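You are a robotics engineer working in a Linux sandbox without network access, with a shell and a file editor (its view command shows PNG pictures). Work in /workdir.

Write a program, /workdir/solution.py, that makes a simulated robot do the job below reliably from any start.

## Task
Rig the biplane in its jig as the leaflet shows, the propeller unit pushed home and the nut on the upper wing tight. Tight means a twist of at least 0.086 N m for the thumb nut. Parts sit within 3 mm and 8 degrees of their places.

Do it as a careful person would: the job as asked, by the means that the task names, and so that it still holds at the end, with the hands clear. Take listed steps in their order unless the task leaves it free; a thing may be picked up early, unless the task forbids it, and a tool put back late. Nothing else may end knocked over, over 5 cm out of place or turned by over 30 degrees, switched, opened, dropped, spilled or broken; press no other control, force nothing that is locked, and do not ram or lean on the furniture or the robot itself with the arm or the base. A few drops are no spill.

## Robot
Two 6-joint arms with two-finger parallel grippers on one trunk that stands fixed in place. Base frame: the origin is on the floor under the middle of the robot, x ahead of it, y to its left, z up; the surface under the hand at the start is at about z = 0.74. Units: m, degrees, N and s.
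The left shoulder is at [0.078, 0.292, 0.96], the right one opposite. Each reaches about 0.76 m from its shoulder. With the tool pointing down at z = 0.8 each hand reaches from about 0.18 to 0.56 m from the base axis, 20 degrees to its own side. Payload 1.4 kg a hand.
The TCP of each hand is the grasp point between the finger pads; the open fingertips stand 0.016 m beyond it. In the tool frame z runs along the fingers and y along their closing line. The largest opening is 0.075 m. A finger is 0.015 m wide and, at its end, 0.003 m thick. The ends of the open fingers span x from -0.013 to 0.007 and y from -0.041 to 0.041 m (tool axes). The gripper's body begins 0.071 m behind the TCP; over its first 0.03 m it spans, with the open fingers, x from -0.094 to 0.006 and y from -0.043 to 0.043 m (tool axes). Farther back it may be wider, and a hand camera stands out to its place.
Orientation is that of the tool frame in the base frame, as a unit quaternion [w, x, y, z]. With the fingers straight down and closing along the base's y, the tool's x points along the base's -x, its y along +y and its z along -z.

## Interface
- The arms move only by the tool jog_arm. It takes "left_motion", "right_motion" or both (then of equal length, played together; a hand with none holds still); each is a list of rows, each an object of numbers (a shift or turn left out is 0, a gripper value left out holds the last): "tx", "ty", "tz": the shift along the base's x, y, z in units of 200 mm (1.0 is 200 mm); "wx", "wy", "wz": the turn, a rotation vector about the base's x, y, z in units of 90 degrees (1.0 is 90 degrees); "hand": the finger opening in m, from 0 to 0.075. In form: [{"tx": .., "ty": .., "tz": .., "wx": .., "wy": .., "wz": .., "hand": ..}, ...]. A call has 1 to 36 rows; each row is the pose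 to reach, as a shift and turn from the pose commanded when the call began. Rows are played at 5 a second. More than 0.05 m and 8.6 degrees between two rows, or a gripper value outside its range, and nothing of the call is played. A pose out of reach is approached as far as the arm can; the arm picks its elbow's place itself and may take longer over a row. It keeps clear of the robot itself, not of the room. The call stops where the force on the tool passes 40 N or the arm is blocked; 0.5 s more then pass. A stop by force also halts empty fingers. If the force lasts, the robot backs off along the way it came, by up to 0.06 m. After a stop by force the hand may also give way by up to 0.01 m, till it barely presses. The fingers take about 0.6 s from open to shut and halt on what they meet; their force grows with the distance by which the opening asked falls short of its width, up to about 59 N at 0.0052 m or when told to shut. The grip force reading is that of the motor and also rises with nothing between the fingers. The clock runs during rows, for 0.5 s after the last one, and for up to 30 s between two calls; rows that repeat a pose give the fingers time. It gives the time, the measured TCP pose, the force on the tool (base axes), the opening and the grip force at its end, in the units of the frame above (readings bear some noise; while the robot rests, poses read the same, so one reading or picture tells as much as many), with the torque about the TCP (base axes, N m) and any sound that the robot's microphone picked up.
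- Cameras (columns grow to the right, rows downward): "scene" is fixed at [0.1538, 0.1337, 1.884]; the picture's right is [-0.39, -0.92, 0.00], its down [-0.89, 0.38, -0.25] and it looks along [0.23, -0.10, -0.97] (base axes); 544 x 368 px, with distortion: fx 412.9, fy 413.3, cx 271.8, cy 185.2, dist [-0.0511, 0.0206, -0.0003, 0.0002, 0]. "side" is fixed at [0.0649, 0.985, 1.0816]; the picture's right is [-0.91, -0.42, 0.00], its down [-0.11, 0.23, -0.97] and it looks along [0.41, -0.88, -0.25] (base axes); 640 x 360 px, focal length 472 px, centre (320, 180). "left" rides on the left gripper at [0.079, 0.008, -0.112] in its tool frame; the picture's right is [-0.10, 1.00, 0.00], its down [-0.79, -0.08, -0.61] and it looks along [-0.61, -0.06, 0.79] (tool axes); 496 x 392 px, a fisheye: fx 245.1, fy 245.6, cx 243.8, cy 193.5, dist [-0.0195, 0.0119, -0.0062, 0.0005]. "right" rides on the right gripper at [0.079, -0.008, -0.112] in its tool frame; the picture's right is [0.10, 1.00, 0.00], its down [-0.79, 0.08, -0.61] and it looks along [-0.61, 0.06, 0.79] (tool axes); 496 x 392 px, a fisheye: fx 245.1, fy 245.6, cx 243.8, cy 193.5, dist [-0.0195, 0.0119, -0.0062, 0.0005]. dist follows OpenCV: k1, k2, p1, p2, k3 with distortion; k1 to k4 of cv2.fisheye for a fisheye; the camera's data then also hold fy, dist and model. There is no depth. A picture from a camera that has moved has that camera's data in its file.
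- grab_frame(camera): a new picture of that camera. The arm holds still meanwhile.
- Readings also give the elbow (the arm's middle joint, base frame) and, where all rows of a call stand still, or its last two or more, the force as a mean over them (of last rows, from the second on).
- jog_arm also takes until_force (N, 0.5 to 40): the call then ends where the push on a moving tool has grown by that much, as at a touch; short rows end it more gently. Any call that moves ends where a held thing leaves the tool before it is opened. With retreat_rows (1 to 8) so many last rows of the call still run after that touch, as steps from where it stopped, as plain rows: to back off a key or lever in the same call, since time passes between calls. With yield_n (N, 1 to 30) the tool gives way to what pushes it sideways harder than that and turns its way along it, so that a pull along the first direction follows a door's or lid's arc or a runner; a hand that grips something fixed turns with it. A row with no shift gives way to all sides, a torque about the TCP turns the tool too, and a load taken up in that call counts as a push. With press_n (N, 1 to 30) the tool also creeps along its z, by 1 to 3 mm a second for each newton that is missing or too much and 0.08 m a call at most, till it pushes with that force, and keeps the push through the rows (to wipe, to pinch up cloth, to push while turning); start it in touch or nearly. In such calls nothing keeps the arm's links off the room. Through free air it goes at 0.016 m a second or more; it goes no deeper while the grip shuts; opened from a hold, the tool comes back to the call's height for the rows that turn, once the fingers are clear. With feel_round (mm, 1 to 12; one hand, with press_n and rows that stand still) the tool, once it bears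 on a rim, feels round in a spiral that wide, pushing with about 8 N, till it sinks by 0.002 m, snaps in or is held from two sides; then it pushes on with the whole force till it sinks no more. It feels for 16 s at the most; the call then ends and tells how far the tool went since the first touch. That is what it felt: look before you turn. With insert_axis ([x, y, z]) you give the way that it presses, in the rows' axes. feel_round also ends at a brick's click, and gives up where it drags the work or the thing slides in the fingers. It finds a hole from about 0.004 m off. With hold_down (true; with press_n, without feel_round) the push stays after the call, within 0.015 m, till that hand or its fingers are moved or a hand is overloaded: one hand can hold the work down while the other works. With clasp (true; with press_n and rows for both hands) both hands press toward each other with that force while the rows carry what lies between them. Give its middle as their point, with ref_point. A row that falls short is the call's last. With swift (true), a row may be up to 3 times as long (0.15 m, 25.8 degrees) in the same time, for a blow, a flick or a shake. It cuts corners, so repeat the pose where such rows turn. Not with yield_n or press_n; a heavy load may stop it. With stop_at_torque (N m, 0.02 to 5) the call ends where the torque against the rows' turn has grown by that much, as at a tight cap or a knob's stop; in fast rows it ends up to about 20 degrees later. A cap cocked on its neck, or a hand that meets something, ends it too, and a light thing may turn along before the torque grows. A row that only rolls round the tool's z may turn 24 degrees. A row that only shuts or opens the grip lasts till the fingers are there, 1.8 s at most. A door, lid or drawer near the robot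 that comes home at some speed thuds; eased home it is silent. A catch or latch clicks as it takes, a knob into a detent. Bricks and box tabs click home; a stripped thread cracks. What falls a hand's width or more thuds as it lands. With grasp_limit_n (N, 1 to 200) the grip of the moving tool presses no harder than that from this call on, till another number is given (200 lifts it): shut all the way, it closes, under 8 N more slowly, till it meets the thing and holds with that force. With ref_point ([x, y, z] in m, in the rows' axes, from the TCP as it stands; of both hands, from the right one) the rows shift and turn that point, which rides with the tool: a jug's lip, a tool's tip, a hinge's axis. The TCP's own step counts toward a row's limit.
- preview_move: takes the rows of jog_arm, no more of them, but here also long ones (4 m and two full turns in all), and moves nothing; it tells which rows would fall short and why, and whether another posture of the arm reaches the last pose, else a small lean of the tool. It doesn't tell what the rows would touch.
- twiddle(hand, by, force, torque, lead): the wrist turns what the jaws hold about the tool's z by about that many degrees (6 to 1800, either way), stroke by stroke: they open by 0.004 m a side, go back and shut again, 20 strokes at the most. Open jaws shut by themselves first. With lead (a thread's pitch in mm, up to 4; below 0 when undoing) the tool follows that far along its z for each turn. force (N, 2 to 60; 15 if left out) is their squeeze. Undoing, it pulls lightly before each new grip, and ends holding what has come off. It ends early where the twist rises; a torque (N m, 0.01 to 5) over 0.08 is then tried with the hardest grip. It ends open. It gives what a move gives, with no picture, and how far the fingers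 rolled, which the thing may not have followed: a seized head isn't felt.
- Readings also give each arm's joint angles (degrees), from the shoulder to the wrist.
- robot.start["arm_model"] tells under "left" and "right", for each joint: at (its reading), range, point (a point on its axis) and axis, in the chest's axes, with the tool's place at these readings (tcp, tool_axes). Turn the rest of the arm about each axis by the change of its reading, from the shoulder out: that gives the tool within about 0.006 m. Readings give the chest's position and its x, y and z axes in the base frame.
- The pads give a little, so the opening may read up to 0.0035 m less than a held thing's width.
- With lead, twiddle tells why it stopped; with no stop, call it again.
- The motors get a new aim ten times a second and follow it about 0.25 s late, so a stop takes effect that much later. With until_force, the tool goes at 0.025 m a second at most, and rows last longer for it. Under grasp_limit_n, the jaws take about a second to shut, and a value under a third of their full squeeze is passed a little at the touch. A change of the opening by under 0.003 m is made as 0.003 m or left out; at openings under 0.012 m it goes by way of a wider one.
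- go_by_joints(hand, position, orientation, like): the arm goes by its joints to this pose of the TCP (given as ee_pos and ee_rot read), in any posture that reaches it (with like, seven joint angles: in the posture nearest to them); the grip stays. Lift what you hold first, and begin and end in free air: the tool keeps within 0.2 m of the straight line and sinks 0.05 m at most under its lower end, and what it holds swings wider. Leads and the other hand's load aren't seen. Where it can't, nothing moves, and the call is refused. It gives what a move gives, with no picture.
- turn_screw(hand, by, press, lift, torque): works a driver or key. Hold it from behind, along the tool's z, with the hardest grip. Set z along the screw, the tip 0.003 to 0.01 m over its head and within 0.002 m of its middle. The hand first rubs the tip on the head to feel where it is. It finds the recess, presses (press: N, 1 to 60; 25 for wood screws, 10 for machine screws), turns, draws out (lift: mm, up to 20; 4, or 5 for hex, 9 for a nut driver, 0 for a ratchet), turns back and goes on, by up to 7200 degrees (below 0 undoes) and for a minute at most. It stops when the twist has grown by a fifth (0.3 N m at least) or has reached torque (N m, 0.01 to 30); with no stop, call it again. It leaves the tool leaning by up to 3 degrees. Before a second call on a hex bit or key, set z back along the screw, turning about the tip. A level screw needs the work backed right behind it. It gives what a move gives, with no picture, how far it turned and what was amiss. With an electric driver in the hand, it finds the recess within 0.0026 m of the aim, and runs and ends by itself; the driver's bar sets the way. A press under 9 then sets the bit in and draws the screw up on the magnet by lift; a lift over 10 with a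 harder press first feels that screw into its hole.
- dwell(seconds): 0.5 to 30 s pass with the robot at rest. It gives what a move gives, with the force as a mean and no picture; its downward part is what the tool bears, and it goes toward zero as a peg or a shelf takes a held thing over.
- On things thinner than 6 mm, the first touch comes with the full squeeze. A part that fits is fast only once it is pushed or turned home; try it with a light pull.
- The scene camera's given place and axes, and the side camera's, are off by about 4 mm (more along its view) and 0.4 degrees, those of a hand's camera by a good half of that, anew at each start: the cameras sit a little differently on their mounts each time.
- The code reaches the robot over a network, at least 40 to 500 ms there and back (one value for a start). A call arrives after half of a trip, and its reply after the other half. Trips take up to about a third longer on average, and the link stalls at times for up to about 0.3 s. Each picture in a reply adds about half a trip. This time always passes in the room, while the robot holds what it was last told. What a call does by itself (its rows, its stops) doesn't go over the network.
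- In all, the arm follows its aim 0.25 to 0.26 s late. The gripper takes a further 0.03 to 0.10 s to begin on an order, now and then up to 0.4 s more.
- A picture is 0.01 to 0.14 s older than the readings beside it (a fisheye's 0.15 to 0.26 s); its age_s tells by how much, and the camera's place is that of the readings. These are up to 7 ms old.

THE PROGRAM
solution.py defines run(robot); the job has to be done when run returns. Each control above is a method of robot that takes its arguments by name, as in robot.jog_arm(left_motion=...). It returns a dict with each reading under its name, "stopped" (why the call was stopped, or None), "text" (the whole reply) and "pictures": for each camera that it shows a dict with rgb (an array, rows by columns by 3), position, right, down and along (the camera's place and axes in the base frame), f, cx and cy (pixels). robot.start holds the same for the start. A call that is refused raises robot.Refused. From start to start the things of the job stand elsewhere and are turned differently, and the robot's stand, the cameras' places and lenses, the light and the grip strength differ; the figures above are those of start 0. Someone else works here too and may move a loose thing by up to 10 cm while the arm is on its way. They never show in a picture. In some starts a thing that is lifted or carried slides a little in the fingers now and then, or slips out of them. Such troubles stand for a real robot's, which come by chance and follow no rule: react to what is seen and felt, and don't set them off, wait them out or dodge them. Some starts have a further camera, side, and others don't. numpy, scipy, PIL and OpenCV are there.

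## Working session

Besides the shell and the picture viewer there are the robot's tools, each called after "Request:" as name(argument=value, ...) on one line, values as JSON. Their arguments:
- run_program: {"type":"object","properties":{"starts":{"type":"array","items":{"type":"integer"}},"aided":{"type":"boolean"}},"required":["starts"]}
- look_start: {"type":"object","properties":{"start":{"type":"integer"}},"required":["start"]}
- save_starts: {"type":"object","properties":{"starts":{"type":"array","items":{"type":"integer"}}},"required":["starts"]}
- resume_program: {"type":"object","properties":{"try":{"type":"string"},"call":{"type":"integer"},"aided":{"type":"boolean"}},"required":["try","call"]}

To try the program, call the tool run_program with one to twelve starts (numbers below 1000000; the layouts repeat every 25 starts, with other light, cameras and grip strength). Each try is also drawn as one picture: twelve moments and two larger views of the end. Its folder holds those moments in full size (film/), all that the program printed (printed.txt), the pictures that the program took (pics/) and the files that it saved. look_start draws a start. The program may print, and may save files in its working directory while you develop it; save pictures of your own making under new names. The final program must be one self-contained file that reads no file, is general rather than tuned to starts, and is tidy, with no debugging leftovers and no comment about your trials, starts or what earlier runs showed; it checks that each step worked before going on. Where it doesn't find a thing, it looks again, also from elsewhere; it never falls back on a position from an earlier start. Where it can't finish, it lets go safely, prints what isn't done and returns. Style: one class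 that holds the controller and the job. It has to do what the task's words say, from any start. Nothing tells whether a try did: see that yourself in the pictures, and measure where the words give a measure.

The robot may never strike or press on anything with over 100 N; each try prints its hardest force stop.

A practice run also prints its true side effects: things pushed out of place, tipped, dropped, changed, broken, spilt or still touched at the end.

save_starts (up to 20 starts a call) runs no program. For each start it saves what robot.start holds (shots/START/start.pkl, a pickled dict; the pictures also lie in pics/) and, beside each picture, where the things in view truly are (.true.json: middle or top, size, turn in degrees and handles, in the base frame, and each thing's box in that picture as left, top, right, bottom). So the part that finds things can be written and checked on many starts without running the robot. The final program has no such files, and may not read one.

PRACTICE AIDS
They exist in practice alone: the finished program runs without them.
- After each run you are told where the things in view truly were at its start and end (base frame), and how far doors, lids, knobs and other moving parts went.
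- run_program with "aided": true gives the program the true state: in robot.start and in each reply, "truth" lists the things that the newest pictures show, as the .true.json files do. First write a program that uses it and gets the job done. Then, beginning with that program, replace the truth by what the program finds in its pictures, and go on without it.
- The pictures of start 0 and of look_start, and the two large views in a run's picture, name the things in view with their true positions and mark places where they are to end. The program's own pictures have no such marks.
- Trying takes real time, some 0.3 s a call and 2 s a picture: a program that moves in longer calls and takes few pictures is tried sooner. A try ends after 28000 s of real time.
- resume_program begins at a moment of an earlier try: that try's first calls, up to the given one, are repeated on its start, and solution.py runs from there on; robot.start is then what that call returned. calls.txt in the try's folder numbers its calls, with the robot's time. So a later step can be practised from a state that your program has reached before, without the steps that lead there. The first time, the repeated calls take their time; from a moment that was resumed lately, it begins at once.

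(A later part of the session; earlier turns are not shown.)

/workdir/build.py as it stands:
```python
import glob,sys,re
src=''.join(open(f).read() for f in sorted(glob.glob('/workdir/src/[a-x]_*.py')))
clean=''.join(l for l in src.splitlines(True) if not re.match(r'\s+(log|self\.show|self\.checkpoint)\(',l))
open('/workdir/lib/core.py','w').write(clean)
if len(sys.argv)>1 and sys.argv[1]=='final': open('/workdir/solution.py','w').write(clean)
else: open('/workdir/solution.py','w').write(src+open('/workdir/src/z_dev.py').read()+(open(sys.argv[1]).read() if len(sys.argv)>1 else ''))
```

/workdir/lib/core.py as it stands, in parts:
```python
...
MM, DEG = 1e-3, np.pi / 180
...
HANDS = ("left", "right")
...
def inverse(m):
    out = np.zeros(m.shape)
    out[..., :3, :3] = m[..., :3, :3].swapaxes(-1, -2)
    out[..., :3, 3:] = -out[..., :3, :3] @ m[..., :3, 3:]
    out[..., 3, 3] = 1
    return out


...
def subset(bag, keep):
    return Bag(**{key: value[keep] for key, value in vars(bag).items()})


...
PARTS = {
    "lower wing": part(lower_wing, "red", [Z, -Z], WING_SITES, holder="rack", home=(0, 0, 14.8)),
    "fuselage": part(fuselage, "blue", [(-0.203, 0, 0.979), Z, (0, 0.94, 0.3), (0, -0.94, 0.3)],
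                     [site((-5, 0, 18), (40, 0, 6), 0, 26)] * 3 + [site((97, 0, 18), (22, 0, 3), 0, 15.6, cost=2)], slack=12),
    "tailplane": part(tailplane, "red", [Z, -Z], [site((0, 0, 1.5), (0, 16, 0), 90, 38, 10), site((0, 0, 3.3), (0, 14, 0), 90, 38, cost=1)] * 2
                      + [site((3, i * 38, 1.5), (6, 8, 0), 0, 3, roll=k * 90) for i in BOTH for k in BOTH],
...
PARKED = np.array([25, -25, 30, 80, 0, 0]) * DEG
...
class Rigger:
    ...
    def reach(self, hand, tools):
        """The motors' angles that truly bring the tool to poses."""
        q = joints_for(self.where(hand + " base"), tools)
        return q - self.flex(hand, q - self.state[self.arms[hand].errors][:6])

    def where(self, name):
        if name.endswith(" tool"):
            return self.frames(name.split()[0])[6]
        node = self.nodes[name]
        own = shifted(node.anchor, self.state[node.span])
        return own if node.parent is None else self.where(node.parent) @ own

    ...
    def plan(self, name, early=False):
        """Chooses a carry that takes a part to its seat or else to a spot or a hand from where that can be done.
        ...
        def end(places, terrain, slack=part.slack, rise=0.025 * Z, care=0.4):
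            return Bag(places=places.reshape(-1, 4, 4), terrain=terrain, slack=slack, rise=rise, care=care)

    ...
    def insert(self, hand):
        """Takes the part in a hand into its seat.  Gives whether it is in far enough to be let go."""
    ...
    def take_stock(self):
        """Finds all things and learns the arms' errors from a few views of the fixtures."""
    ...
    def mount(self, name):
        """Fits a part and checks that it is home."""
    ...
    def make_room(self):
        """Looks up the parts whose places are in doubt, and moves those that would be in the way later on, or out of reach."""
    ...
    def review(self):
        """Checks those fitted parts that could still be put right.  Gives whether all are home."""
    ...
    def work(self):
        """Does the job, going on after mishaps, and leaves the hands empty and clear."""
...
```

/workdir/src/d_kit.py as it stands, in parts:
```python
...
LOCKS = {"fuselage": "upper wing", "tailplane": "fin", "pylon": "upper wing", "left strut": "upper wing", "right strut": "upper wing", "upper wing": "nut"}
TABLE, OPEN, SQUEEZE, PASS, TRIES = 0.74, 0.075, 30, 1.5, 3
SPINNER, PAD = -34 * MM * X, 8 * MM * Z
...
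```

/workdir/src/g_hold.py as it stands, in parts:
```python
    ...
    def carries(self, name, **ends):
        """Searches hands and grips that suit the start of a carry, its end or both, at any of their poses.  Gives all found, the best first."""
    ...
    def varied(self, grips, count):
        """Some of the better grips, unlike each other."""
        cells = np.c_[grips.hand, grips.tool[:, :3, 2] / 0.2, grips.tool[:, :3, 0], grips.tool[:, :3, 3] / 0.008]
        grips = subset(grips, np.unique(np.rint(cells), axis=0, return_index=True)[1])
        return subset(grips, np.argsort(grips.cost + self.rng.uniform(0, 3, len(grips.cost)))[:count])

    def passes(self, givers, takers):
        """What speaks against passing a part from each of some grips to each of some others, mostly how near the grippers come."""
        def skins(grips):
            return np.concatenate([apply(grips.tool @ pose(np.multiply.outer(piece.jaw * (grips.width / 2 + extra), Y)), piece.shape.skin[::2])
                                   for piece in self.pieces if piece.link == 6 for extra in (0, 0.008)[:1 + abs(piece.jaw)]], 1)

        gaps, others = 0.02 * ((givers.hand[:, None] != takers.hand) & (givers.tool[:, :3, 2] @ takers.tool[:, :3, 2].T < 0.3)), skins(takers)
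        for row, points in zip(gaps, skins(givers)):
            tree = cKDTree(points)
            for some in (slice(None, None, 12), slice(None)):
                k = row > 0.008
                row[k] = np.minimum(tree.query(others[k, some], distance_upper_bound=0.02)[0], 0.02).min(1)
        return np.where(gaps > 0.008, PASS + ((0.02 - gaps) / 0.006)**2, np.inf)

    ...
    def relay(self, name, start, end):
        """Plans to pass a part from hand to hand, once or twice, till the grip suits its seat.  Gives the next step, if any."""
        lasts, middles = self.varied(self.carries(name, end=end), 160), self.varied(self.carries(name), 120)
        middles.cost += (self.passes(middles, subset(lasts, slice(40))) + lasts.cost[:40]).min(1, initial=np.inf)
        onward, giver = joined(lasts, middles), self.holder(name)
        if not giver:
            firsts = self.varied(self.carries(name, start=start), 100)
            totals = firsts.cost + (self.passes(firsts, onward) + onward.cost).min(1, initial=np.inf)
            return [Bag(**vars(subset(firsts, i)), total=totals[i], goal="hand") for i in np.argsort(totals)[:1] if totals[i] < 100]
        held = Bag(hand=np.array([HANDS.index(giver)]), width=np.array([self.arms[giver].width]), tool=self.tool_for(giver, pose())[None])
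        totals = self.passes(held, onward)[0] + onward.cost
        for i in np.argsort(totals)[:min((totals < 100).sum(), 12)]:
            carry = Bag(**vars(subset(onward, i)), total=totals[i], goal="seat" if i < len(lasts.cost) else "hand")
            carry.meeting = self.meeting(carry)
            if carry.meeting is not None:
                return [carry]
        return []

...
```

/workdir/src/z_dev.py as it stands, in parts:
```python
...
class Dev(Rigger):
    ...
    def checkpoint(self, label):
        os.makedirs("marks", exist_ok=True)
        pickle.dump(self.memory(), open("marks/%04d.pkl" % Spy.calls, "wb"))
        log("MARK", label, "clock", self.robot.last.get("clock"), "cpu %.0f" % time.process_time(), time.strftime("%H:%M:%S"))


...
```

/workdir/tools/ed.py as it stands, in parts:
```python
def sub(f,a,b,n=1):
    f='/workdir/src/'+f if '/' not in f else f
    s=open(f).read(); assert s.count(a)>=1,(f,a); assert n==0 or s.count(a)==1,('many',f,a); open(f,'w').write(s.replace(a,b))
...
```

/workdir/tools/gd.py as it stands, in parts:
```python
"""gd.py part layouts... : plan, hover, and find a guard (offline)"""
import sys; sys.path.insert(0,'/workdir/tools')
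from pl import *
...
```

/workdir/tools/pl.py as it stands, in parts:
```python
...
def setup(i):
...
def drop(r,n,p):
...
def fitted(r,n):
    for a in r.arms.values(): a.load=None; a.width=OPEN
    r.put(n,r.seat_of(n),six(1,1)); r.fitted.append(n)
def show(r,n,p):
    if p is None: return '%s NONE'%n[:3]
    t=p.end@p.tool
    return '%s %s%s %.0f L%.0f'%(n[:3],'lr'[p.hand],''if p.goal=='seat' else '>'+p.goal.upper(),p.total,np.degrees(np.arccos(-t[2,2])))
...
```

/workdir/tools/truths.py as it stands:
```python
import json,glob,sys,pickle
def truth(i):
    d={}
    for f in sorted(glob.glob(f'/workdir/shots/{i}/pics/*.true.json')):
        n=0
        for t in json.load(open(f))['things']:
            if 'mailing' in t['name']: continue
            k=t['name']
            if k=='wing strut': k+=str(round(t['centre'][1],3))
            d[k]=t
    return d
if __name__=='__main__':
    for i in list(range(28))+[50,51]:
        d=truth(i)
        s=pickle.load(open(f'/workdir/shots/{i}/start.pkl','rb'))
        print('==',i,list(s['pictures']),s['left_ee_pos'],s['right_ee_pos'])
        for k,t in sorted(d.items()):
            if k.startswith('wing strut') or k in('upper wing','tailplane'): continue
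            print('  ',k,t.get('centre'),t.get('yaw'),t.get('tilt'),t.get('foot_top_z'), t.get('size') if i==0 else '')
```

```bash
cd /workdir; export OMP_NUM_THREADS=1 OPENBLAS_NUM_THREADS=1; cat > /tmp/r3.py <<'E'
import sys; sys.path.insert(0,'/workdir/tools')
from pl import *
n=sys.argv[1].replace('_',' ')
def d(g,i):
    t=g.tool[i]; return '%s c%.1f at%s w%.0f z%s x%s'%('lr'[g.hand[i]],g.cost[i] if hasattr(g,'cost') else 0,np.round(g.centre[i]/MM).astype(int),g.width[i]/MM,np.round(t[:3,2],2),np.round(t[:3,0],1))
for lay in map(int,sys.argv[2:]):
    r=setup(lay)
    for k in list(PARTS)[:list(PARTS).index(n)]: fitted(r,k)
    oc=r.carries
    def c(name,**e):
        f=oc(name,**e)
        if 'end' in e:
            for h in(0,1):
                for thin in(0,1):
                    k=np.flatnonzero((f.hand==h)&((f.width<.005)==thin))
                    if len(k): print('   ',list(e),len(k),d(f,k[0]),np.round(r.reach(HANDS[h],f.end[k[0]]@f.tool[k[0]])/DEG).astype(int))
        return f
    r.carries=c
    print(lay,np.round(r.where('jig')[:2,3],3),'leaflet',np.round((inverse(r.where('jig'))@r.where('leaflet'))[:2,3]/MM))
    pl=r.plan(n); print('  ',show(r,n,pl))
E
(python3 /tmp/r3.py tailplane 0 2 6 9 > /tmp/o1 2>&1 &  python3 /tmp/r3.py tailplane 4 15 16 20 > /tmp/o2 2>&1; wait); cat /tmp/o1 /tmp/o2 | cut -c1-200
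```

```text
0 [0.47 0.12] leaflet [251.  76.]
    ['start', 'end'] 824 l c13.4 at[ 0 16  2] w38 z[ 0.07 -0.37 -0.93] x[ 0.   0.9 -0.4] [-16  61 -44  59 -20  73]
    ['end'] 50 l c7.7 at[ 0 16  2] w38 z[ 0.01 -0.95 -0.32] x[ 0.   0.3 -0.9] [ -2  67 -37  50 -70  81]
    ['end'] 2716 l c2.2 at[ 0 42  2] w3 z[ 0.4  -0.92 -0.  ] x[-0.9 -0.4 -0. ] [  4  76  -7 -71 -71 -90]
   tai l>HAND 6 L4
2 [ 0.47 -0.09] leaflet [236.  85.]
    ['end'] 6 l c9.2 at[ 0 15  2] w38 z[ 0.03 -0.96 -0.28] x[ 0.1  0.3 -1. ] [-22  70 -34   1 -64  42]
    ['end'] 1891 l c2.5 at[ 3 40  2] w3 z[ 0.57 -0.82 -0.  ] x[-0.8 -0.6 -0. ] [-21  74  -6 -69 -34 -89]
    ['end'] 258 r c5.1 at[  0 -16   2] w38 z[ 0.    0.87 -0.49] x[ 0.  -0.5 -0.9] [  7  65 -40  51  60 -75]
   tai l>HAND 6 L3
6 [0.47 0.01] leaflet [260.   4.]
    ['start', 'end'] 8 l c15.7 at[  0 -16   2] w38 z[ 0.03 -0.75 -0.66] x[ 0.   0.7 -0.8] [-20  68 -49  44 -47  60]
    ['end'] 65 l c6.5 at[ 0 16  2] w38 z[-0.03 -0.92 -0.38] x[-0.1  0.4 -0.9] [-13  69 -44  38 -66  58]
    ['end'] 2112 l c1.7 at[ 2 42  2] w3 z[ 0.37 -0.93 -0.  ] x[-0.9 -0.4 -0. ] [ -8  77 -12 -67 -60 -90]
    ['end'] 26 r c6.0 at[  0 -16   2] w38 z[ 0.03  0.89 -0.45] x[ 0.1 -0.4 -0.9] [ 17  63 -32  23  58 -56]
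   tai l>HAND 6 L5
9 [ 0.47 -0.04] leaflet [260.  20.]
    ['start', 'end'] 687 l c10.8 at[ 0 16  2] w38 z[ 0.04 -0.8  -0.6 ] x[ 0.1  0.6 -0.8] [-21  67 -45  36 -48  57]
    ['end'] 9 l c7.6 at[ 0 13  3] w38 z[ 0.   -0.9  -0.44] x[-0.   0.4 -0.9] [-19  68 -41  28 -58  52]
    ['end'] 2011 l c1.6 at[ 2 41  2] w3 z[ 0.37 -0.93 -0.  ] x[-0.9 -0.4 -0. ] [-13  78 -14 -66 -55 -90]
    ['end'] 77 r c6.4 at[  0 -16   2] w38 z[ 0.02  0.96 -0.28] x[ 0.1 -0.3 -1. ] [ 10  63 -25  19  70 -60]
   tai l>HAND 5 L13
4 [ 0.41 -0.09] leaflet [260.  16.]
    ['start', 'end'] 2105 l c6.9 at[  0 -14   3] w38 z[ 0.   -0.81 -0.58] x[-0.   0.6 -0.8] [-31  64 -38  25 -46  43]
    ['end'] 16 l c5.6 at[ 0 15  2] w38 z[ 0.01 -0.86 -0.51] x[ 0.   0.5 -0.9] [-27  59 -26  19 -51  47]
    ['end'] 2590 l c2.1 at[ 2 38  2] w3 z[ 0.48 -0.88 -0.  ] x[-0.9 -0.5 -0. ] [-22  71   4 -75 -39 -89]
    ['end'] 235 r c4.8 at[  0 -16   2] w38 z[-0.02  0.82 -0.57] x[-0.  -0.6 -0.8] [  9  53 -20  44  55 -75]
   tai l>HAND 6 L9
15 [0.47 0.07] leaflet [241. -14.]
    ['end'] 246 l c5.3 at[ 0 16  2] w38 z[ 0.01 -0.86 -0.52] x[ 0.   0.5 -0.9] [-10  65 -40  47 -58  71]
    ['end'] 2117 l c2.2 at[ 4 40  2] w3 z[ 0.54 -0.84 -0.  ] x[-0.8 -0.5 -0. ] [ -3  71   2 -73 -55 -88]
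    ['end'] 9 r c10.6 at[ 0 14  3] w38 z[ 0.    0.92 -0.38] x[-0.  -0.4 -0.9] [ 24  73 -46  12  60 -36]
   tai l>HAND 6 L8
16 [ 0.52 -0.04] leaflet [238. -54.]
    ['end'] 2173 l c2.0 at[ 4 40  2] w3 z[ 0.59 -0.81  0.  ] x[-0.8 -0.6  0. ] [-14  79 -20 -60 -40 -89]
   tai l>HAND 10 L6
20 [ 0.47 -0.09] leaflet [219. 101.]
    ['start', 'end'] 6 l c18.9 at[ 0 13  3] w38 z[ 0.   -0.85 -0.53] x[-0.   0.5 -0.8] [-25  72 -51  29 -51  44]
    ['end'] 54 l c6.5 at[ 0 16  2] w38 z[ 0.02 -0.96 -0.29] x[ 0.1  0.3 -1. ] [-23  67 -30  -3 -61  38]
    ['end'] 2227 r c4.9 at[  0 -16   2] w38 z[ 0.01  0.92 -0.39] x[ 0.  -0.4 -0.9] [  6  67 -39  49  67 -78]
   tai l>HAND 10 L6
```

```bash
cd /workdir; export OMP_NUM_THREADS=1 OPENBLAS_NUM_THREADS=1; cat > /tmp/e.py <<'E'
import sys; sys.path.insert(0,'/workdir/tools')
from ed import *
sub('g_hold.py','(self.passes(middles, subset(lasts, slice(40))) + lasts.cost[:40]).min(1, initial=np.inf)','(self.passes(middles, lasts) + lasts.cost).min(1, initial=np.inf)')
sub('g_hold.py','self.varied(self.carries(name, end=end), 160), self.varied(self.carries(name), 120)','self.varied(self.carries(name, end=end), 100), self.varied(self.carries(name), 120)')
sub('d_kit.py','0.74, 0.075, 30, 1.5, 3','0.74, 0.075, 30, 2, 3')
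E
python3 /tmp/e.py; python3 build.py; (python3 tools/gd.py tailplane 0 1 2 3 4 5 6 7 8 9 10 11 12 > /tmp/o1 2>&1 &  python3 tools/gd.py tailplane 13 14 15 16 17 18 19 20 21 22 23 24 > /tmp/o2 2>&1; wait); cat /tmp/o1 /tmp/o2 | sed 's/tai //g' | cut -c1-200
```

```text
0 ['l>HAND 7 L4', 'r>HAND 6 L90', 'NONE']
1 [0.42 0.02] l 6 L34 | q[-24  57 -40  56 -31  62] | guard n40 at [-42  -5  46] z[-0.03  0.52 -0.85] x[-0.3  0.8  0.5] q[ 30  31  17  26  28 104] 5s
2 [ 0.46 -0.08] l>HAND 7 L3 | r>HAND 6 L90 | l 4 L89 | q[-22  71  -3 -68 -32 -90] | guard n40 at [-46  -1  46] z[ 0.44 -0.08 -0.9 ] x[ 0.3 -0.9  0.2] q[ 45  28  17  28 -21 -72] 13s
3 ['l>HAND 7 L8', 'r>HAND 6 L90', 'NONE']
4 [ 0.42 -0.08] l 7 L56 | q[-31  63 -39  28 -46  43] | guard n40 at [-50  -3  46] z[ 0.31 -0.1  -0.94] x[ 0.  -1.   0.1] q[ 47  26  15  39 -17 -46] 9s
5 [0.42 0.12] l 6 L17 | q[-19  56 -40  67 -16  70] | guard n40 at [-53  -8  45] z[ 0.68  0.22 -0.7 ] x[-0.6  0.7 -0.3] q[ 58  30  20   1 -27  93] 5s
6 [0.46 0.02] l>HAND 7 L5 | r>HAND 6 L90 | l 4 L90 | q[ -8  74  -9 -67 -60 -90] | guard n40 at [-42   1  47] z[ 0.25 -0.19 -0.95] x[ 0.3 -0.9  0.3] q[ 51  58 -38  69 -18 -58] 13s
7 [ 0.42 -0.08] l>HAND 6 L10 | r>HAND 6 L90 | l 4 L90 | q[-20  71  -2 -71 -51 -90] | guard n40 at [-44  -6  46] z[-0.2   0.05 -0.98] x[-0.5 -0.9  0. ] q[ 34  43 -15  69   8 -30] 14s
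8 ['l>HAND 7 L8', 'r>HAND 6 L90', 'NONE']
9 [ 0.46 -0.03] l>HAND 6 L13 | r>HAND 6 L90 | l 4 L90 | q[-13  76 -14 -63 -56 -90] | guard n40 at [-36   8  46] z[ 0.12 -0.   -0.99] x[-0.4 -0.9 -0. ] q[ 41  50 -29  63  -5 -28] 13s
10 [0.42 0.06] l 6 L26 | q[-21  56 -40  62 -24  67] | guard n40 at [-52  -7  44] z[ 0.57  0.15 -0.81] x[ 0.3 -0.9  0. ] q[ 63  35   8  19 -26 -53] 5s
11 [0.42 0.02] l 6 L33 | q[-24  59 -42  58 -30  62] | guard n40 at [-38  -7  46] z[-0.13  0.6  -0.79] x[-0.2  0.8  0.6] q[ 27  34  15  28  36 107] 9s
12 [ 0.46 -0.03] l>HAND 7 L1 | r>HAND 6 L90 | l 5 L89 | q[-16  70   1 -71 -37 -91] | guard n40 at [-52  -2  46] z[ 0.6  -0.26 -0.76] x[ 0.2 -0.9  0.5] q[ 55  40   4  35 -40 -60] 14s
13 [0.46 0.02] l>HAND 7 L1 | r>HAND 7 L90 | l 4 L89 | q[-10  67   7 -75 -41 -89] | guard n40 at [-43   0  47] z[-0.3   0.28 -0.91] x[-0.2  0.9  0.3] q[ 29  56 -34  75  23 103] 14s
14 [ 0.46 -0.03] l>HAND 10 L33 | r 10 L56 | q[  9  70 -40  45  56 105] | guard n40 at [-45   3  46] z[ 0.51  0.21 -0.83] x[0.2 0.9 0.4] q[-57  54 -25  53  33  54] 11s
15 [0.46 0.06] l>HAND 7 L8 | r>HAND 7 L90 | l 4 L89 | q[ -4  67   7 -74 -50 -89] | guard n40 at [-41   5  46] z[ 0.38  0.05 -0.92] x[-0.2 -1.  -0.1] q[ 53  55 -35  53 -16 -28] 15s
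16 [ 0.52 -0.03] l>HAND 11 L6 | r>HAND 6 L90 | l 4 L89 | q[-14  76 -16 -60 -40 -89] | guard n40 at [-46  -3  47] z[ 0.4  -0.2  -0.89] x[ 0.4 -0.8  0.4] q[ 46  47 -15  48 -26 -75] 14s
17 ['l>HAND 6 L2', 'r>HAND 6 L90', 'NONE']
18 [0.42 0.12] l 6 L0 | q[ -15   55  -38   72    0 -105] | guard n40 at [-33  -6  46] z[-0.09  0.59 -0.8 ] x[-0.4  0.7  0.6] q[ 38  44  -3  27  32 107] 5s
19 [0.42 0.06] l 6 L26 | q[-21  55 -38  61 -24  67] | guard n40 at [-45   2  47] z[ 0.4   0.34 -0.85] x[-0.  -0.9 -0.4] q[ 55  32   6  19  -8 -32] 6s
20 [ 0.46 -0.08] l>HAND 11 L17 | r 9 L70 | q[  5  65 -37  47  70 -75] | guard n40 at [-44   3  46] z[ 0.35 -0.02 -0.94] x[0.2 1.  0.1] q[-55  58 -40  58  16  52] 10s
21 [ 0.46 -0.08] l>HAND 7 L8 | r>HAND 6 L90 | l 4 L90 | q[-18  76 -14 -64 -47 -90] | guard n40 at [-48  -4  45] z[-0.03 -0.01 -1.  ] x[-0.2 -1.   0. ] q[ 35  44 -19  64   0 -43] 13s
22 [ 0.46 -0.03] l>HAND 7 L7 | r>HAND 6 L90 | l 4 L90 | q[-13  75 -13 -65 -55 -90] | guard n40 at [-40   4  46] z[ 0.19  0.01 -0.98] x[-0.2 -1.  -0.1] q[ 42  44 -18  54  -7 -35] 13s
23 [ 0.46 -0.08] l>HAND 7 L3 | r>HAND 6 L90 | l 4 L89 | q[-21  72  -6 -67 -35 -90] | guard n40 at [-39   7  46] z[ 0.04  0.09 -1.  ] x[-0.2 -1.  -0.1] q[ 34  41 -14  57   3 -46] 13s
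24 [0.46 0.12] l>HAND 8 L17 | r>HAND 7 L90 | l 5 L89 | q[  4  71  -2 -69 -68 -90] | guard n40 at [-39   3  46] z[ 0.33  0.19 -0.92] x[ 0.  -1.  -0.2] q[ 54  60 -46  53  -9 -37] 15s
```

```bash
cd /workdir; export OMP_NUM_THREADS=1 OPENBLAS_NUM_THREADS=1; cat > /tmp/r4.py <<'E'
import sys; sys.path.insert(0,'/workdir/tools')
from pl import *
n='tailplane'
def d(g):
    t=g.tool; return '%s c%.1f at%s w%.0f z%s x%s'%('lr'[g.hand],g.cost,np.round(g.centre/MM).astype(int),g.width/MM,np.round(t[:3,2],2),np.round(t[:3,0],1))
for lay in map(int,sys.argv[1:]):
    r=setup(lay)
    for k in list(PARTS)[:list(PARTS).index(n)]: fitted(r,k)
    for h in HANDS: r.arms[h].q=PARKED*[np.sign(r.arms[h].base[1,3]),1,1,1,1,1]
    om=r.meeting
    def m(cy):
        f=om(cy); print('     meeting %.1f'%cy.total,cy.goal,d(cy),f if f is None else np.round(f/DEG).astype(int)); return f
    r.meeting=m
    for k in range(4):
        p=r.plan(n); print(lay,show(r,n,p),d(p) if p else '')
        if p is None or p.goal=='seat': break
        drop(r,n,p)
E
(python3 /tmp/r4.py 0 > /tmp/o1 2>&1 &  python3 /tmp/r4.py 17 > /tmp/o2 2>&1; wait); cat /tmp/o1 /tmp/o2 | cut -c1-200
```

```text
0 tai l>HAND 7 L4 l c1.0 at[0 7 2] w38 z[ 0.02 -0.06 -1.  ] x[ 0.   1.  -0.1]
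     meeting 6.3 hand r c4.2 at[  5 -42   2] w3 z[-0.61  0.8   0.  ] x[0.8 0.6 0. ] [ -4   5  14  59   6 104]
0 tai r>HAND 6 L90 r c4.2 at[  5 -42   2] w3 z[-0.61  0.8   0.  ] x[0.8 0.6 0. ]
     meeting 4.1 seat l c2.1 at[ 1 37  2] w3 z[ 0.59 -0.81 -0.  ] x[-0.8 -0.6 -0. ] None
     meeting 4.2 seat l c2.2 at[ 6 42  2] w3 z[ 0.6 -0.8 -0. ] x[-0.8 -0.6 -0. ] None
     meeting 4.2 seat l c2.2 at[ 6 42  2] w3 z[ 0.48 -0.88 -0.  ] x[-0.9 -0.5 -0. ] None
     meeting 4.3 seat l c2.3 at[ 4 39  2] w3 z[ 0.45 -0.89 -0.  ] x[-0.9 -0.4 -0. ] None
     meeting 4.3 seat l c2.3 at[ 0 41  2] w3 z[ 0.56 -0.83 -0.  ] x[-0.8 -0.6 -0. ] None
     meeting 4.3 seat l c2.3 at[ 6 39  2] w3 z[ 0.43 -0.9  -0.  ] x[-0.9 -0.4 -0. ] None
     meeting 4.4 seat l c2.4 at[ 0 44  2] w3 z[ 0.42 -0.91 -0.  ] x[-0.9 -0.4 -0. ] None
     meeting 4.4 seat l c2.4 at[ 1 45  2] w3 z[ 0.41 -0.91 -0.  ] x[-0.9 -0.4 -0. ] None
     meeting 4.4 seat l c2.4 at[ 2 44  2] w3 z[ 0.43 -0.9  -0.  ] x[-0.9 -0.4 -0. ] None
     meeting 4.5 seat l c2.5 at[ 0 44  2] w3 z[ 0.5  -0.87 -0.  ] x[-0.9 -0.5 -0. ] None
     meeting 4.6 seat l c2.6 at[-3 38  2] w3 z[ 0.41 -0.91 -0.  ] x[-0.9 -0.4 -0. ] None
     meeting 4.6 seat l c2.6 at[-3 37  2] w3 z[ 0.44 -0.9  -0.  ] x[-0.9 -0.4 -0. ] None
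0 tai NONE 
17 tai l>HAND 6 L2 l c0.5 at[ 0 -1  2] w38 z[-0.02  0.02 -1.  ] x[-0. -1. -0.]
     meeting 6.0 hand r c4.0 at[  4 -43   2] w3 z[-0.13  0.99 -0.  ] x[-1.  -0.1  0. ] [  5  31  31  19 -57 -63]
17 tai r>HAND 6 L90 r c4.0 at[  4 -43   2] w3 z[-0.13  0.99 -0.  ] x[-1.  -0.1  0. ]
     meeting 3.7 seat l c1.7 at[ 4 41  2] w3 z[ 0.36 -0.93 -0.  ] x[-0.9 -0.4 -0. ] None
     meeting 3.9 seat l c1.9 at[ 4 35  2] w3 z[ 0.33 -0.94 -0.  ] x[-0.9 -0.3 -0. ] None
     meeting 4.0 seat l c2.0 at[ 0 43  2] w3 z[ 0.31 -0.95 -0.  ] x[-1.  -0.3 -0. ] None
     meeting 4.0 seat l c2.0 at[-1 41  2] w3 z[ 0.33 -0.94 -0.  ] x[-0.9 -0.3 -0. ] None
     meeting 4.1 seat l c2.1 at[-1 41  2] w3 z[ 0.28 -0.96 -0.  ] x[-1.  -0.3 -0. ] None
     meeting 4.1 seat l c2.1 at[-1 41  2] w3 z[ 0.29 -0.96 -0.  ] x[-1.  -0.3 -0. ] None
     meeting 4.2 seat l c2.2 at[ 6 43  2] w3 z[ 0.38 -0.93 -0.  ] x[-0.9 -0.4 -0. ] None
     meeting 4.2 seat l c2.2 at[ 3 43  2] w3 z[ 0.3  -0.96 -0.  ] x[-1.  -0.3 -0. ] None
     meeting 4.3 seat l c2.3 at[ 6 45  2] w3 z[ 0.38 -0.93 -0.  ] x[-0.9 -0.4 -0. ] None
     meeting 4.4 seat l c2.4 at[ 6 42  2] w3 z[ 0.52 -0.86 -0.  ] x[-0.9 -0.5 -0. ] None
     meeting 4.4 seat l c2.4 at[-1 45  2] w3 z[ 0.28 -0.96 -0.  ] x[-1.  -0.3 -0. ] None
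     meeting 4.5 seat l c2.5 at[-1 45  2] w3 z[ 0.31 -0.95 -0.  ] x[-0.9 -0.3 -0. ] None
17 tai NONE 
```

```bash
cd /workdir; export OMP_NUM_THREADS=1 OPENBLAS_NUM_THREADS=1; cat > /tmp/e.py <<'E'
import sys; sys.path.insert(0,'/workdir/tools')
from ed import *
sub('g_hold.py','''        gaps, others = 0.02 * ((givers.hand[:, None] != takers.hand) & (givers.tool[:, :3, 2] @ takers.tool[:, :3, 2].T < 0.3)), skins(takers)
''','''        facing = -givers.tool[:, :3, 2] @ takers.tool[:, :3, 2].T
        gaps, others = 0.02 * ((givers.hand[:, None] != takers.hand) & (-0.3 < facing) & (facing < 0.72)), skins(takers)
''')
sub('g_hold.py','PASS + ((0.02 - gaps) / 0.006)**2, np.inf)','PASS + ((0.02 - gaps) / 0.006)**2 + 5 * np.maximum(facing - 0.4, 0), np.inf)')
sub('g_hold.py','[:min((totals < 100).sum(), 12)]','[:min((totals < 100).sum(), 60)]')
E
python3 /tmp/e.py; python3 build.py; (python3 /tmp/r4.py 0 3 8 14 > /tmp/o1 2>&1 &  python3 /tmp/r4.py 17 20 24 16 > /tmp/o2 2>&1; wait); cat /tmp/o1 /tmp/o2 | cut -c1-200 | awk '/None$/{n++; next} {print (n? "("n" none) ":"") $0; n=0}' | grep -v " tai [lr].* [lr] c.*w3 "
```

```text
0 tai l>HAND 8 L13 l c1.3 at[ 0 -2  3] w38 z[ 0.    0.22 -0.98] x[-0.  -1.  -0.2]
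     meeting 6.1 hand r c4.1 at[  2 -35   2] w3 z[0.95 0.32 0.  ] x[-0.3  0.9  0. ] [ 20  11  28  41 -33 -97]
     meeting 4.1 seat l c2.1 at[ 1 37  2] w3 z[ 0.59 -0.81 -0.  ] x[-0.8 -0.6 -0. ] [ 25   4  49 -37 -17  99]
3 tai l>HAND 7 L8 l c0.9 at[ 0 -6  2] w38 z[ 0.01  0.13 -0.99] x[ 0.  -1.  -0.1]
     meeting 6.4 hand r c4.2 at[  1 -36   2] w3 z[0.88 0.47 0.  ] x[-0.5  0.9  0. ] [  9  31   9  28 -44 -93]
     meeting 4.4 seat l c2.4 at[ 0 33  2] w3 z[ 0.49 -0.87 -0.  ] x[-0.9 -0.5 -0. ] [ 18  50  23 -66  38 100]
8 tai l>HAND 7 L14 l c0.8 at[0 2 2] w38 z[-0.    0.24 -0.97] x[-0.  -1.  -0.2]
     meeting 6.3 hand r c4.2 at[ -1 -38   2] w3 z[0.75 0.67 0.  ] x[ 0.7 -0.7 -0. ] [-27  32  -5  49 -58 -97]
     meeting 3.7 seat l c1.7 at[ 1 42  2] w3 z[ 0.39 -0.92 -0.  ] x[-0.9 -0.4 -0. ] [ 52  33  21 -40   6 -51]
14 tai l>HAND 10 L33 l c1.9 at[ 0 12  3] w38 z[ 0.   -0.54 -0.84] x[-0.   0.8 -0.5]
     meeting 9.9 seat r c5.8 at[  0 -16   2] w38 z[ 0.01  0.84 -0.55] x[-0.   0.5  0.8] [-47  22  14  20  -8  29]
14 tai r 10 L56 r c5.8 at[  0 -16   2] w38 z[ 0.01  0.84 -0.55] x[-0.   0.5  0.8]
17 tai l>HAND 6 L2 l c0.5 at[ 0 -1  2] w38 z[-0.02  0.02 -1.  ] x[-0. -1. -0.]
     meeting 6.2 hand r c4.2 at[  0 -39   2] w3 z[ 0.92  0.39 -0.  ] x[-0.4  0.9 -0. ] [  8  32  19  56 -36 -91]
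     meeting 3.7 seat l c1.7 at[ 4 41  2] w3 z[ 0.36 -0.93 -0.  ] x[-0.9 -0.4 -0. ] [ 23  49  18 -60  37 102]
20 tai l>HAND 11 L17 l c1.8 at[ 0 12  3] w38 z[-0.   -0.3  -0.95] x[-0.  -1.   0.3]
     meeting 8.8 seat r c5.3 at[  0 -16   2] w38 z[ 0.    0.94 -0.35] x[ 0.  -0.3 -0.9] [-12  33  33  11 -56 -86]
20 tai r 9 L70 r c5.3 at[  0 -16   2] w38 z[ 0.    0.94 -0.35] x[ 0.  -0.3 -0.9]
24 tai l>HAND 8 L17 l c0.9 at[  0 -11   2] w38 z[ 0.01  0.29 -0.96] x[ 0.  -1.  -0.3]
     meeting 7.0 hand r c4.9 at[  2 -44   2] w3 z[0.81 0.59 0.  ] x[-0.6  0.8  0. ] [-26  55 -22  34 -60 -95]
     meeting 4.3 seat l c2.3 at[ 1 43  2] w3 z[ 0.59 -0.81  0.  ] x[-0.8 -0.6  0. ] [ 18  17  46 -51  12 103]
16 tai l>HAND 12 L6 l c5.0 at[0 4 2] w38 z[ 0.11  0.01 -0.99] x[ 0. -1. -0.]
     meeting 6.3 hand r c4.3 at[  1 -39   2] w3 z[ 0.6  0.8 -0. ] x[-0.8  0.6 -0. ] [  1  28  11  45 -39 -96]
     meeting 4.1 seat l c2.1 at[ 3 41  2] w3 z[ 0.59 -0.81  0.  ] x[-0.8 -0.6  0. ] [ 19  56 -12 -20  57 103]
```

```bash
cd /workdir; export OMP_NUM_THREADS=1 OPENBLAS_NUM_THREADS=1
cat > /tmp/x1.py <<'E'


class Enough(Exception):
    pass


class Trial(Dev):
    def carry_on(self, upset):
        if not self.surveyed:
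            self.take_stock()
            self.checkpoint("stock")
        if upset and self.fitted:
            self.review()
        for name in ("lower wing", "fuselage", "tailplane", "fin", "left strut"):
            if name not in self.fitted:
                self.make_room()
                self.mount(name)

    def trial(self, resumed):
        self.work()
E
python3 build.py /tmp/x1.py; ls resume.txt
```

```text
ls: cannot access 'resume.txt': No such file or directory
```

Request:
run_program(starts=[300,306,316,320], aided=true)

```text
start 300: the program ran to its end; ended at 1067 s after 463 calls; force stops 0; side effects: none; picture: runs/044_start300/film.png
truly, at the start (base frame, m): lower wing middle [0.395, 0.42, 0.76], turned -90.0 degrees; upper wing middle [0.477, 0.42, 0.757], turned -90.0 degrees; tailplane middle [0.557, 0.42, 0.756], turned -90.0 degrees; fuselage middle [0.513, 0.014, 0.779], turned 15.0 degrees; wing strut middle [0.537, -0.214, 0.775], turned -90.0 degrees; wing strut middle [0.537, -0.25, 0.775], turned -90.0 degrees; wing pylon middle [0.347, 0.034, 0.751], turned -166.0 degrees; tail fin middle [0.542, -0.286, 0.77], turned -90.0 degrees; propeller unit middle [0.411, -0.25, 0.771], turned -90.0 degrees; thumb nut middle [0.596, -0.044, 0.746], turned 96.0 degrees; mailing box lid flap middle [0.3, -0.431, 0.741], turned to 0.0 degrees (shut 90.0, open 0.0); mailing box lid middle [0.3, -0.523, 0.741], turned to 0.0 degrees (shut 90.0, open 0.0); mailing box left lid wing middle [0.191, -0.52, 0.741], turned to 0.0 degrees (shut 90.0, open 0.0); mailing box right lid wing middle [0.409, -0.52, 0.741], turned to 0.0 degrees (shut 90.0, open 0.0); mailing box back wall middle [0.3, -0.62, 0.741], turned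 to -0.0 degrees (shut 90.0, open 0.0); mailing box left back ear middle [0.181, -0.62, 0.741], turned to 0.0 degrees (shut 90.0, open 0.0)
truly, at the end (base frame, m): lower wing middle [0.465, 0.116, 0.79], turned -90.0 degrees; upper wing middle [0.477, 0.42, 0.757], turned -90.0 degrees; tailplane middle [0.582, 0.115, 0.814], turned -91.0 degrees; fuselage middle [0.504, 0.115, 0.802], turned -90.0 degrees; wing strut middle [0.537, -0.214, 0.775], turned -90.0 degrees; wing strut middle [0.537, -0.25, 0.775], turned -90.0 degrees; wing pylon middle [0.347, 0.034, 0.751], turned -166.0 degrees; tail fin middle [0.586, 0.115, 0.829], turned -89.0 degrees; propeller unit middle [0.411, -0.25, 0.771], turned -90.0 degrees; thumb nut middle [0.596, -0.044, 0.746], turned 96.0 degrees; mailing box lid flap middle [0.3, -0.431, 0.741], turned to 0.0 degrees (shut 90.0, open 0.0); mailing box left lid wing middle [0.191, -0.52, 0.741], turned to 0.0 degrees (shut 90.0, open 0.0); mailing box lid middle [0.3, -0.523, 0.741], turned to 0.0 degrees (shut 90.0, open 0.0); mailing box left back ear middle [0.181, -0.62, 0.741], turned to 0.0 degrees (shut 90.0, open 0.0); mailing box right lid wing middle [0.409, -0.52, 0.741], turned to 0.0 degrees (shut 90.0, open 0.0); mailing box back wall middle [0.3, -0.62, 0.741], turned to -0.0 degrees (shut 90.0, open 0.0)
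truly, parts that move: mailing box lid flap turns from 90 (shut) to 0 (open) degrees: 0 at the start, 0 to 0 on the way, 0 at the end; mailing box lid turns from 90 (shut) to 0 (open) degrees: 0 at the start, 0 to 0 on the way, 0 at the end; mailing box left lid wing turns from 90 (shut) to 0 (open) degrees: 0 at the start, 0 to 0 on the way, 0 at the end; mailing box right lid wing turns from 90 (shut) to 0 (open) degrees: 0 at the start, 0 to 0 on the way, 0 at the end; mailing box back wall turns from 90 (shut) to 0 (open) degrees: -0 at the start, -0 to -0 on the way, -0 at the end; mailing box left back ear turns from 90 (shut) to 0 (open) degrees: 0 at the start, 0 to 0 on the way, 0 at the end; mailing box right back ear turns from 90 (shut) to 0 (open) degrees: 0 at the start, 0 to 0 on the way, 0 at the end; pendant lamp rocker turns from -7 (shut) to 7 (open) degrees: 7 at the start, 7 to 7 on the way, 7 at the end
Not done: propeller not fitted, pylon not fitted, left strut not fitted, right strut not fitted, upper wing not fitted, nut not fitted, nut not tight, the left strut couldn't be gripped

start 306: the program ran to its end; ended at 868 s after 425 calls; force stops 0; side effects: none; picture: runs/044_start306/film.png
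truly, at the start (base frame, m): lower wing middle [0.406, 0.32, 0.76], turned -90.0 degrees; upper wing middle [0.477, 0.32, 0.757], turned -90.0 degrees; tailplane middle [0.557, 0.32, 0.756], turned -90.0 degrees; fuselage middle [0.578, -0.179, 0.775], turned -157.0 degrees; wing strut middle [0.537, -0.314, 0.775], turned -90.0 degrees; wing strut middle [0.537, -0.35, 0.775], turned -90.0 degrees; wing pylon middle [0.337, -0.266, 0.751], turned -85.0 degrees; tail fin middle [0.542, -0.386, 0.77], turned -90.0 degrees; propeller unit middle [0.411, -0.35, 0.771], turned -90.0 degrees; thumb nut middle [0.694, -0.286, 0.746], turned -67.0 degrees; mailing box lid flap middle [0.3, -0.531, 0.741], turned to 0.0 degrees (shut 90.0, open 0.0); mailing box left lid wing middle [0.191, -0.621, 0.741], turned to 0.0 degrees (shut 90.0, open 0.0); mailing box lid middle [0.3, -0.623, 0.741], turned to 0.0 degrees (shut 90.0, open 0.0); mailing box right lid wing middle [0.409, -0.621, 0.741], turned to 0.0 degrees (shut 90.0, open 0.0); mailing box back wall middle [0.3, -0.72, 0.741], turned to -0.0 degrees (shut 90.0, open 0.0); mailing box left back ear middle [0.181, -0.721, 0.741], turned to 0.0 degrees (shut 90.0, open 0.0)
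truly, at the end (base frame, m): lower wing middle [0.465, 0.015, 0.79], turned -90.0 degrees; upper wing middle [0.477, 0.32, 0.757], turned -90.0 degrees; tailplane middle [0.58, 0.016, 0.814], turned -90.0 degrees; fuselage middle [0.503, 0.015, 0.802], turned -90.0 degrees; wing strut middle [0.462, 0.111, 0.815], turned -90.0 degrees; wing strut middle [0.537, -0.35, 0.775], turned -90.0 degrees; wing pylon middle [0.337, -0.266, 0.751], turned -85.0 degrees; tail fin middle [0.585, 0.016, 0.829], turned -90.0 degrees; propeller unit middle [0.411, -0.35, 0.771], turned -90.0 degrees; thumb nut middle [0.694, -0.286, 0.746], turned -67.0 degrees; mailing box lid flap middle [0.3, -0.531, 0.741], turned to 0.0 degrees (shut 90.0, open 0.0); mailing box left lid wing middle [0.191, -0.621, 0.741], turned to 0.0 degrees (shut 90.0, open 0.0); mailing box lid middle [0.3, -0.623, 0.741], turned to 0.0 degrees (shut 90.0, open 0.0); mailing box right lid wing middle [0.409, -0.621, 0.741], turned to 0.0 degrees (shut 90.0, open 0.0); mailing box left back ear middle [0.181, -0.721, 0.741], turned to 0.0 degrees (shut 90.0, open 0.0)
truly, parts that move: mailing box lid flap turns from 90 (shut) to 0 (open) degrees: 0 at the start, 0 to 0 on the way, 0 at the end; mailing box left lid wing turns from 90 (shut) to 0 (open) degrees: 0 at the start, 0 to 0 on the way, 0 at the end; mailing box lid turns from 90 (shut) to 0 (open) degrees: 0 at the start, 0 to 0 on the way, 0 at the end; mailing box right lid wing turns from 90 (shut) to 0 (open) degrees: 0 at the start, 0 to 0 on the way, 0 at the end; mailing box back wall turns from 90 (shut) to 0 (open) degrees: -0 at the start, -0 to -0 on the way, -0 at the end; mailing box left back ear turns from 90 (shut) to 0 (open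) degrees: 0 at the start, 0 to 0 on the way, 0 at the end; pendant lamp rocker turns from -7 (shut) to 7 (open) degrees: 7 at the start, 7 to 7 on the way, 7 at the end; mailing box right back ear turns from 90 (shut) to 0 (open) degrees: 0 at the start, 0 to 0 on the way, 0 at the end

start 316: the program ran to its end; ended at 727 s after 393 calls; force stops 0; side effects: none; picture: runs/044_start316/film.png
truly, at the start (base frame, m): lower wing middle [0.445, 0.27, 0.76], turned -90.0 degrees; upper wing middle [0.527, 0.27, 0.757], turned -90.0 degrees; tailplane middle [0.607, 0.27, 0.756], turned -90.0 degrees; fuselage middle [0.543, -0.25, 0.797], turned -90.0 degrees; wing strut middle [0.587, -0.364, 0.775], turned -90.0 degrees; wing strut middle [0.587, -0.4, 0.775], turned -90.0 degrees; wing pylon middle [0.41, -0.142, 0.751], turned -38.0 degrees; tail fin middle [0.592, -0.436, 0.77], turned -90.0 degrees; propeller unit middle [0.461, -0.4, 0.771], turned -90.0 degrees; thumb nut middle [0.4, -0.434, 0.746], turned -160.0 degrees; mailing box lid flap middle [0.35, -0.581, 0.741], turned to 0.0 degrees (shut 90.0, open 0.0); mailing box left lid wing middle [0.241, -0.671, 0.741], turned to 0.0 degrees (shut 90.0, open 0.0); mailing box lid middle [0.35, -0.673, 0.741], turned to 0.0 degrees (shut 90.0, open 0.0); mailing box right lid wing middle [0.459, -0.671, 0.741], turned to 0.0 degrees (shut 90.0, open 0.0); mailing box left back ear middle [0.231, -0.771, 0.741], turned to 0.0 degrees (shut 90.0, open 0.0); mailing box back wall middle [0.35, -0.77, 0.741], turned to -0.0 degrees (shut 90.0, open 0.0)
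truly, at the end (base frame, m): lower wing middle [0.515, -0.035, 0.79], turned -90.0 degrees; upper wing middle [0.527, 0.27, 0.757], turned -90.0 degrees; tailplane middle [0.631, -0.035, 0.814], turned -90.0 degrees; fuselage middle [0.553, -0.035, 0.802], turned -90.0 degrees; wing strut middle [0.512, 0.061, 0.815], turned -90.0 degrees; wing strut middle [0.587, -0.4, 0.775], turned -90.0 degrees; wing pylon middle [0.41, -0.142, 0.751], turned -38.0 degrees; tail fin middle [0.635, -0.035, 0.829], turned -90.0 degrees; propeller unit middle [0.461, -0.4, 0.771], turned -90.0 degrees; thumb nut middle [0.4, -0.434, 0.746], turned -160.0 degrees; mailing box lid flap middle [0.35, -0.581, 0.741], turned to 0.0 degrees (shut 90.0, open 0.0); mailing box left lid wing middle [0.241, -0.671, 0.741], turned to 0.0 degrees (shut 90.0, open 0.0); mailing box lid middle [0.35, -0.673, 0.741], turned to 0.0 degrees (shut 90.0, open 0.0)
truly, parts that move: mailing box lid flap turns from 90 (shut) to 0 (open) degrees: 0 at the start, 0 to 0 on the way, 0 at the end; mailing box left lid wing turns from 90 (shut) to 0 (open) degrees: 0 at the start, 0 to 0 on the way, 0 at the end; mailing box lid turns from 90 (shut) to 0 (open) degrees: 0 at the start, 0 to 0 on the way, 0 at the end; mailing box right lid wing turns from 90 (shut) to 0 (open) degrees: 0 at the start, 0 to 0 on the way, 0 at the end; mailing box left back ear turns from 90 (shut) to 0 (open) degrees: 0 at the start, 0 to 0 on the way, 0 at the end; mailing box back wall turns from 90 (shut) to 0 (open) degrees: -0 at the start, -0 to -0 on the way, -0 at the end; mailing box right back ear turns from 90 (shut) to 0 (open) degrees: 0 at the start, 0 to 0 on the way, 0 at the end; pendant lamp rocker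 turns from -7 (shut) to 7 (open) degrees: 7 at the start, 7 to 7 on the way, 7 at the end

start 320: the program ran to its end; ended at 874 s after 393 calls; force stops 0; side effects: none; picture: runs/044_start320/film.png
truly, at the start (base frame, m): lower wing middle [0.395, 0.22, 0.76], turned -90.0 degrees; upper wing middle [0.477, 0.22, 0.757], turned -90.0 degrees; tailplane middle [0.557, 0.22, 0.756], turned -90.0 degrees; fuselage middle [0.421, -0.061, 0.778], turned 90.0 degrees; wing strut middle [0.537, -0.414, 0.775], turned -90.0 degrees; wing strut middle [0.537, -0.45, 0.775], turned -90.0 degrees; wing pylon middle [0.362, -0.129, 0.751], turned -18.0 degrees; tail fin middle [0.542, -0.486, 0.77], turned -90.0 degrees; propeller unit middle [0.411, -0.45, 0.771], turned -90.0 degrees; thumb nut middle [0.357, -0.173, 0.746], turned 4.0 degrees; mailing box lid flap middle [0.3, -0.631, 0.741], turned to 0.0 degrees (shut 90.0, open 0.0); mailing box left lid wing middle [0.191, -0.721, 0.741], turned to 0.0 degrees (shut 90.0, open 0.0); mailing box lid middle [0.3, -0.723, 0.741], turned to 0.0 degrees (shut 90.0, open 0.0); mailing box right lid wing middle [0.409, -0.721, 0.741], turned to 0.0 degrees (shut 90.0, open 0.0); biplane leaflet middle [0.681, 0.017, 0.885], turned -88.0 degrees; mailing box left back ear middle [0.181, -0.821, 0.741], turned to 0.0 degrees (shut 90.0, open 0.0)
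truly, at the end (base frame, m): lower wing middle [0.465, -0.085, 0.79], turned -90.0 degrees; upper wing middle [0.477, 0.22, 0.757], turned -90.0 degrees; tailplane middle [0.581, -0.085, 0.814], turned -91.0 degrees; fuselage middle [0.504, -0.085, 0.802], turned -90.0 degrees; wing strut middle [0.463, 0.01, 0.815], turned -90.0 degrees; wing strut middle [0.537, -0.45, 0.775], turned -90.0 degrees; wing pylon middle [0.362, -0.129, 0.751], turned -18.0 degrees; tail fin middle [0.586, -0.085, 0.829], turned -91.0 degrees; propeller unit middle [0.411, -0.45, 0.771], turned -90.0 degrees; thumb nut middle [0.357, -0.173, 0.746], turned 4.0 degrees; mailing box lid flap middle [0.3, -0.631, 0.741], turned to 0.0 degrees (shut 90.0, open 0.0); mailing box left lid wing middle [0.191, -0.721, 0.741], turned to 0.0 degrees (shut 90.0, open 0.0)
truly, parts that move: mailing box lid flap turns from 90 (shut) to 0 (open) degrees: 0 at the start, 0 to 0 on the way, 0 at the end; mailing box left lid wing turns from 90 (shut) to 0 (open) degrees: 0 at the start, 0 to 0 on the way, 0 at the end; mailing box lid turns from 90 (shut) to 0 (open) degrees: 0 at the start, 0 to 0 on the way, 0 at the end; mailing box right lid wing turns from 90 (shut) to 0 (open) degrees: 0 at the start, 0 to 0 on the way, 0 at the end; mailing box left back ear turns from 90 (shut) to 0 (open) degrees: 0 at the start, 0 to 0 on the way, 0 at the end; mailing box back wall turns from 90 (shut) to 0 (open) degrees: -0 at the start, -0 to -0 on the way, -0 at the end; mailing box right back ear turns from 90 (shut) to 0 (open) degrees: 0 at the start, 0 to 0 on the way, 0 at the end; pendant lamp rocker turns from -7 (shut) to 7 (open) degrees: 7 at the start, 7 to 7 on the way, 7 at the end
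```

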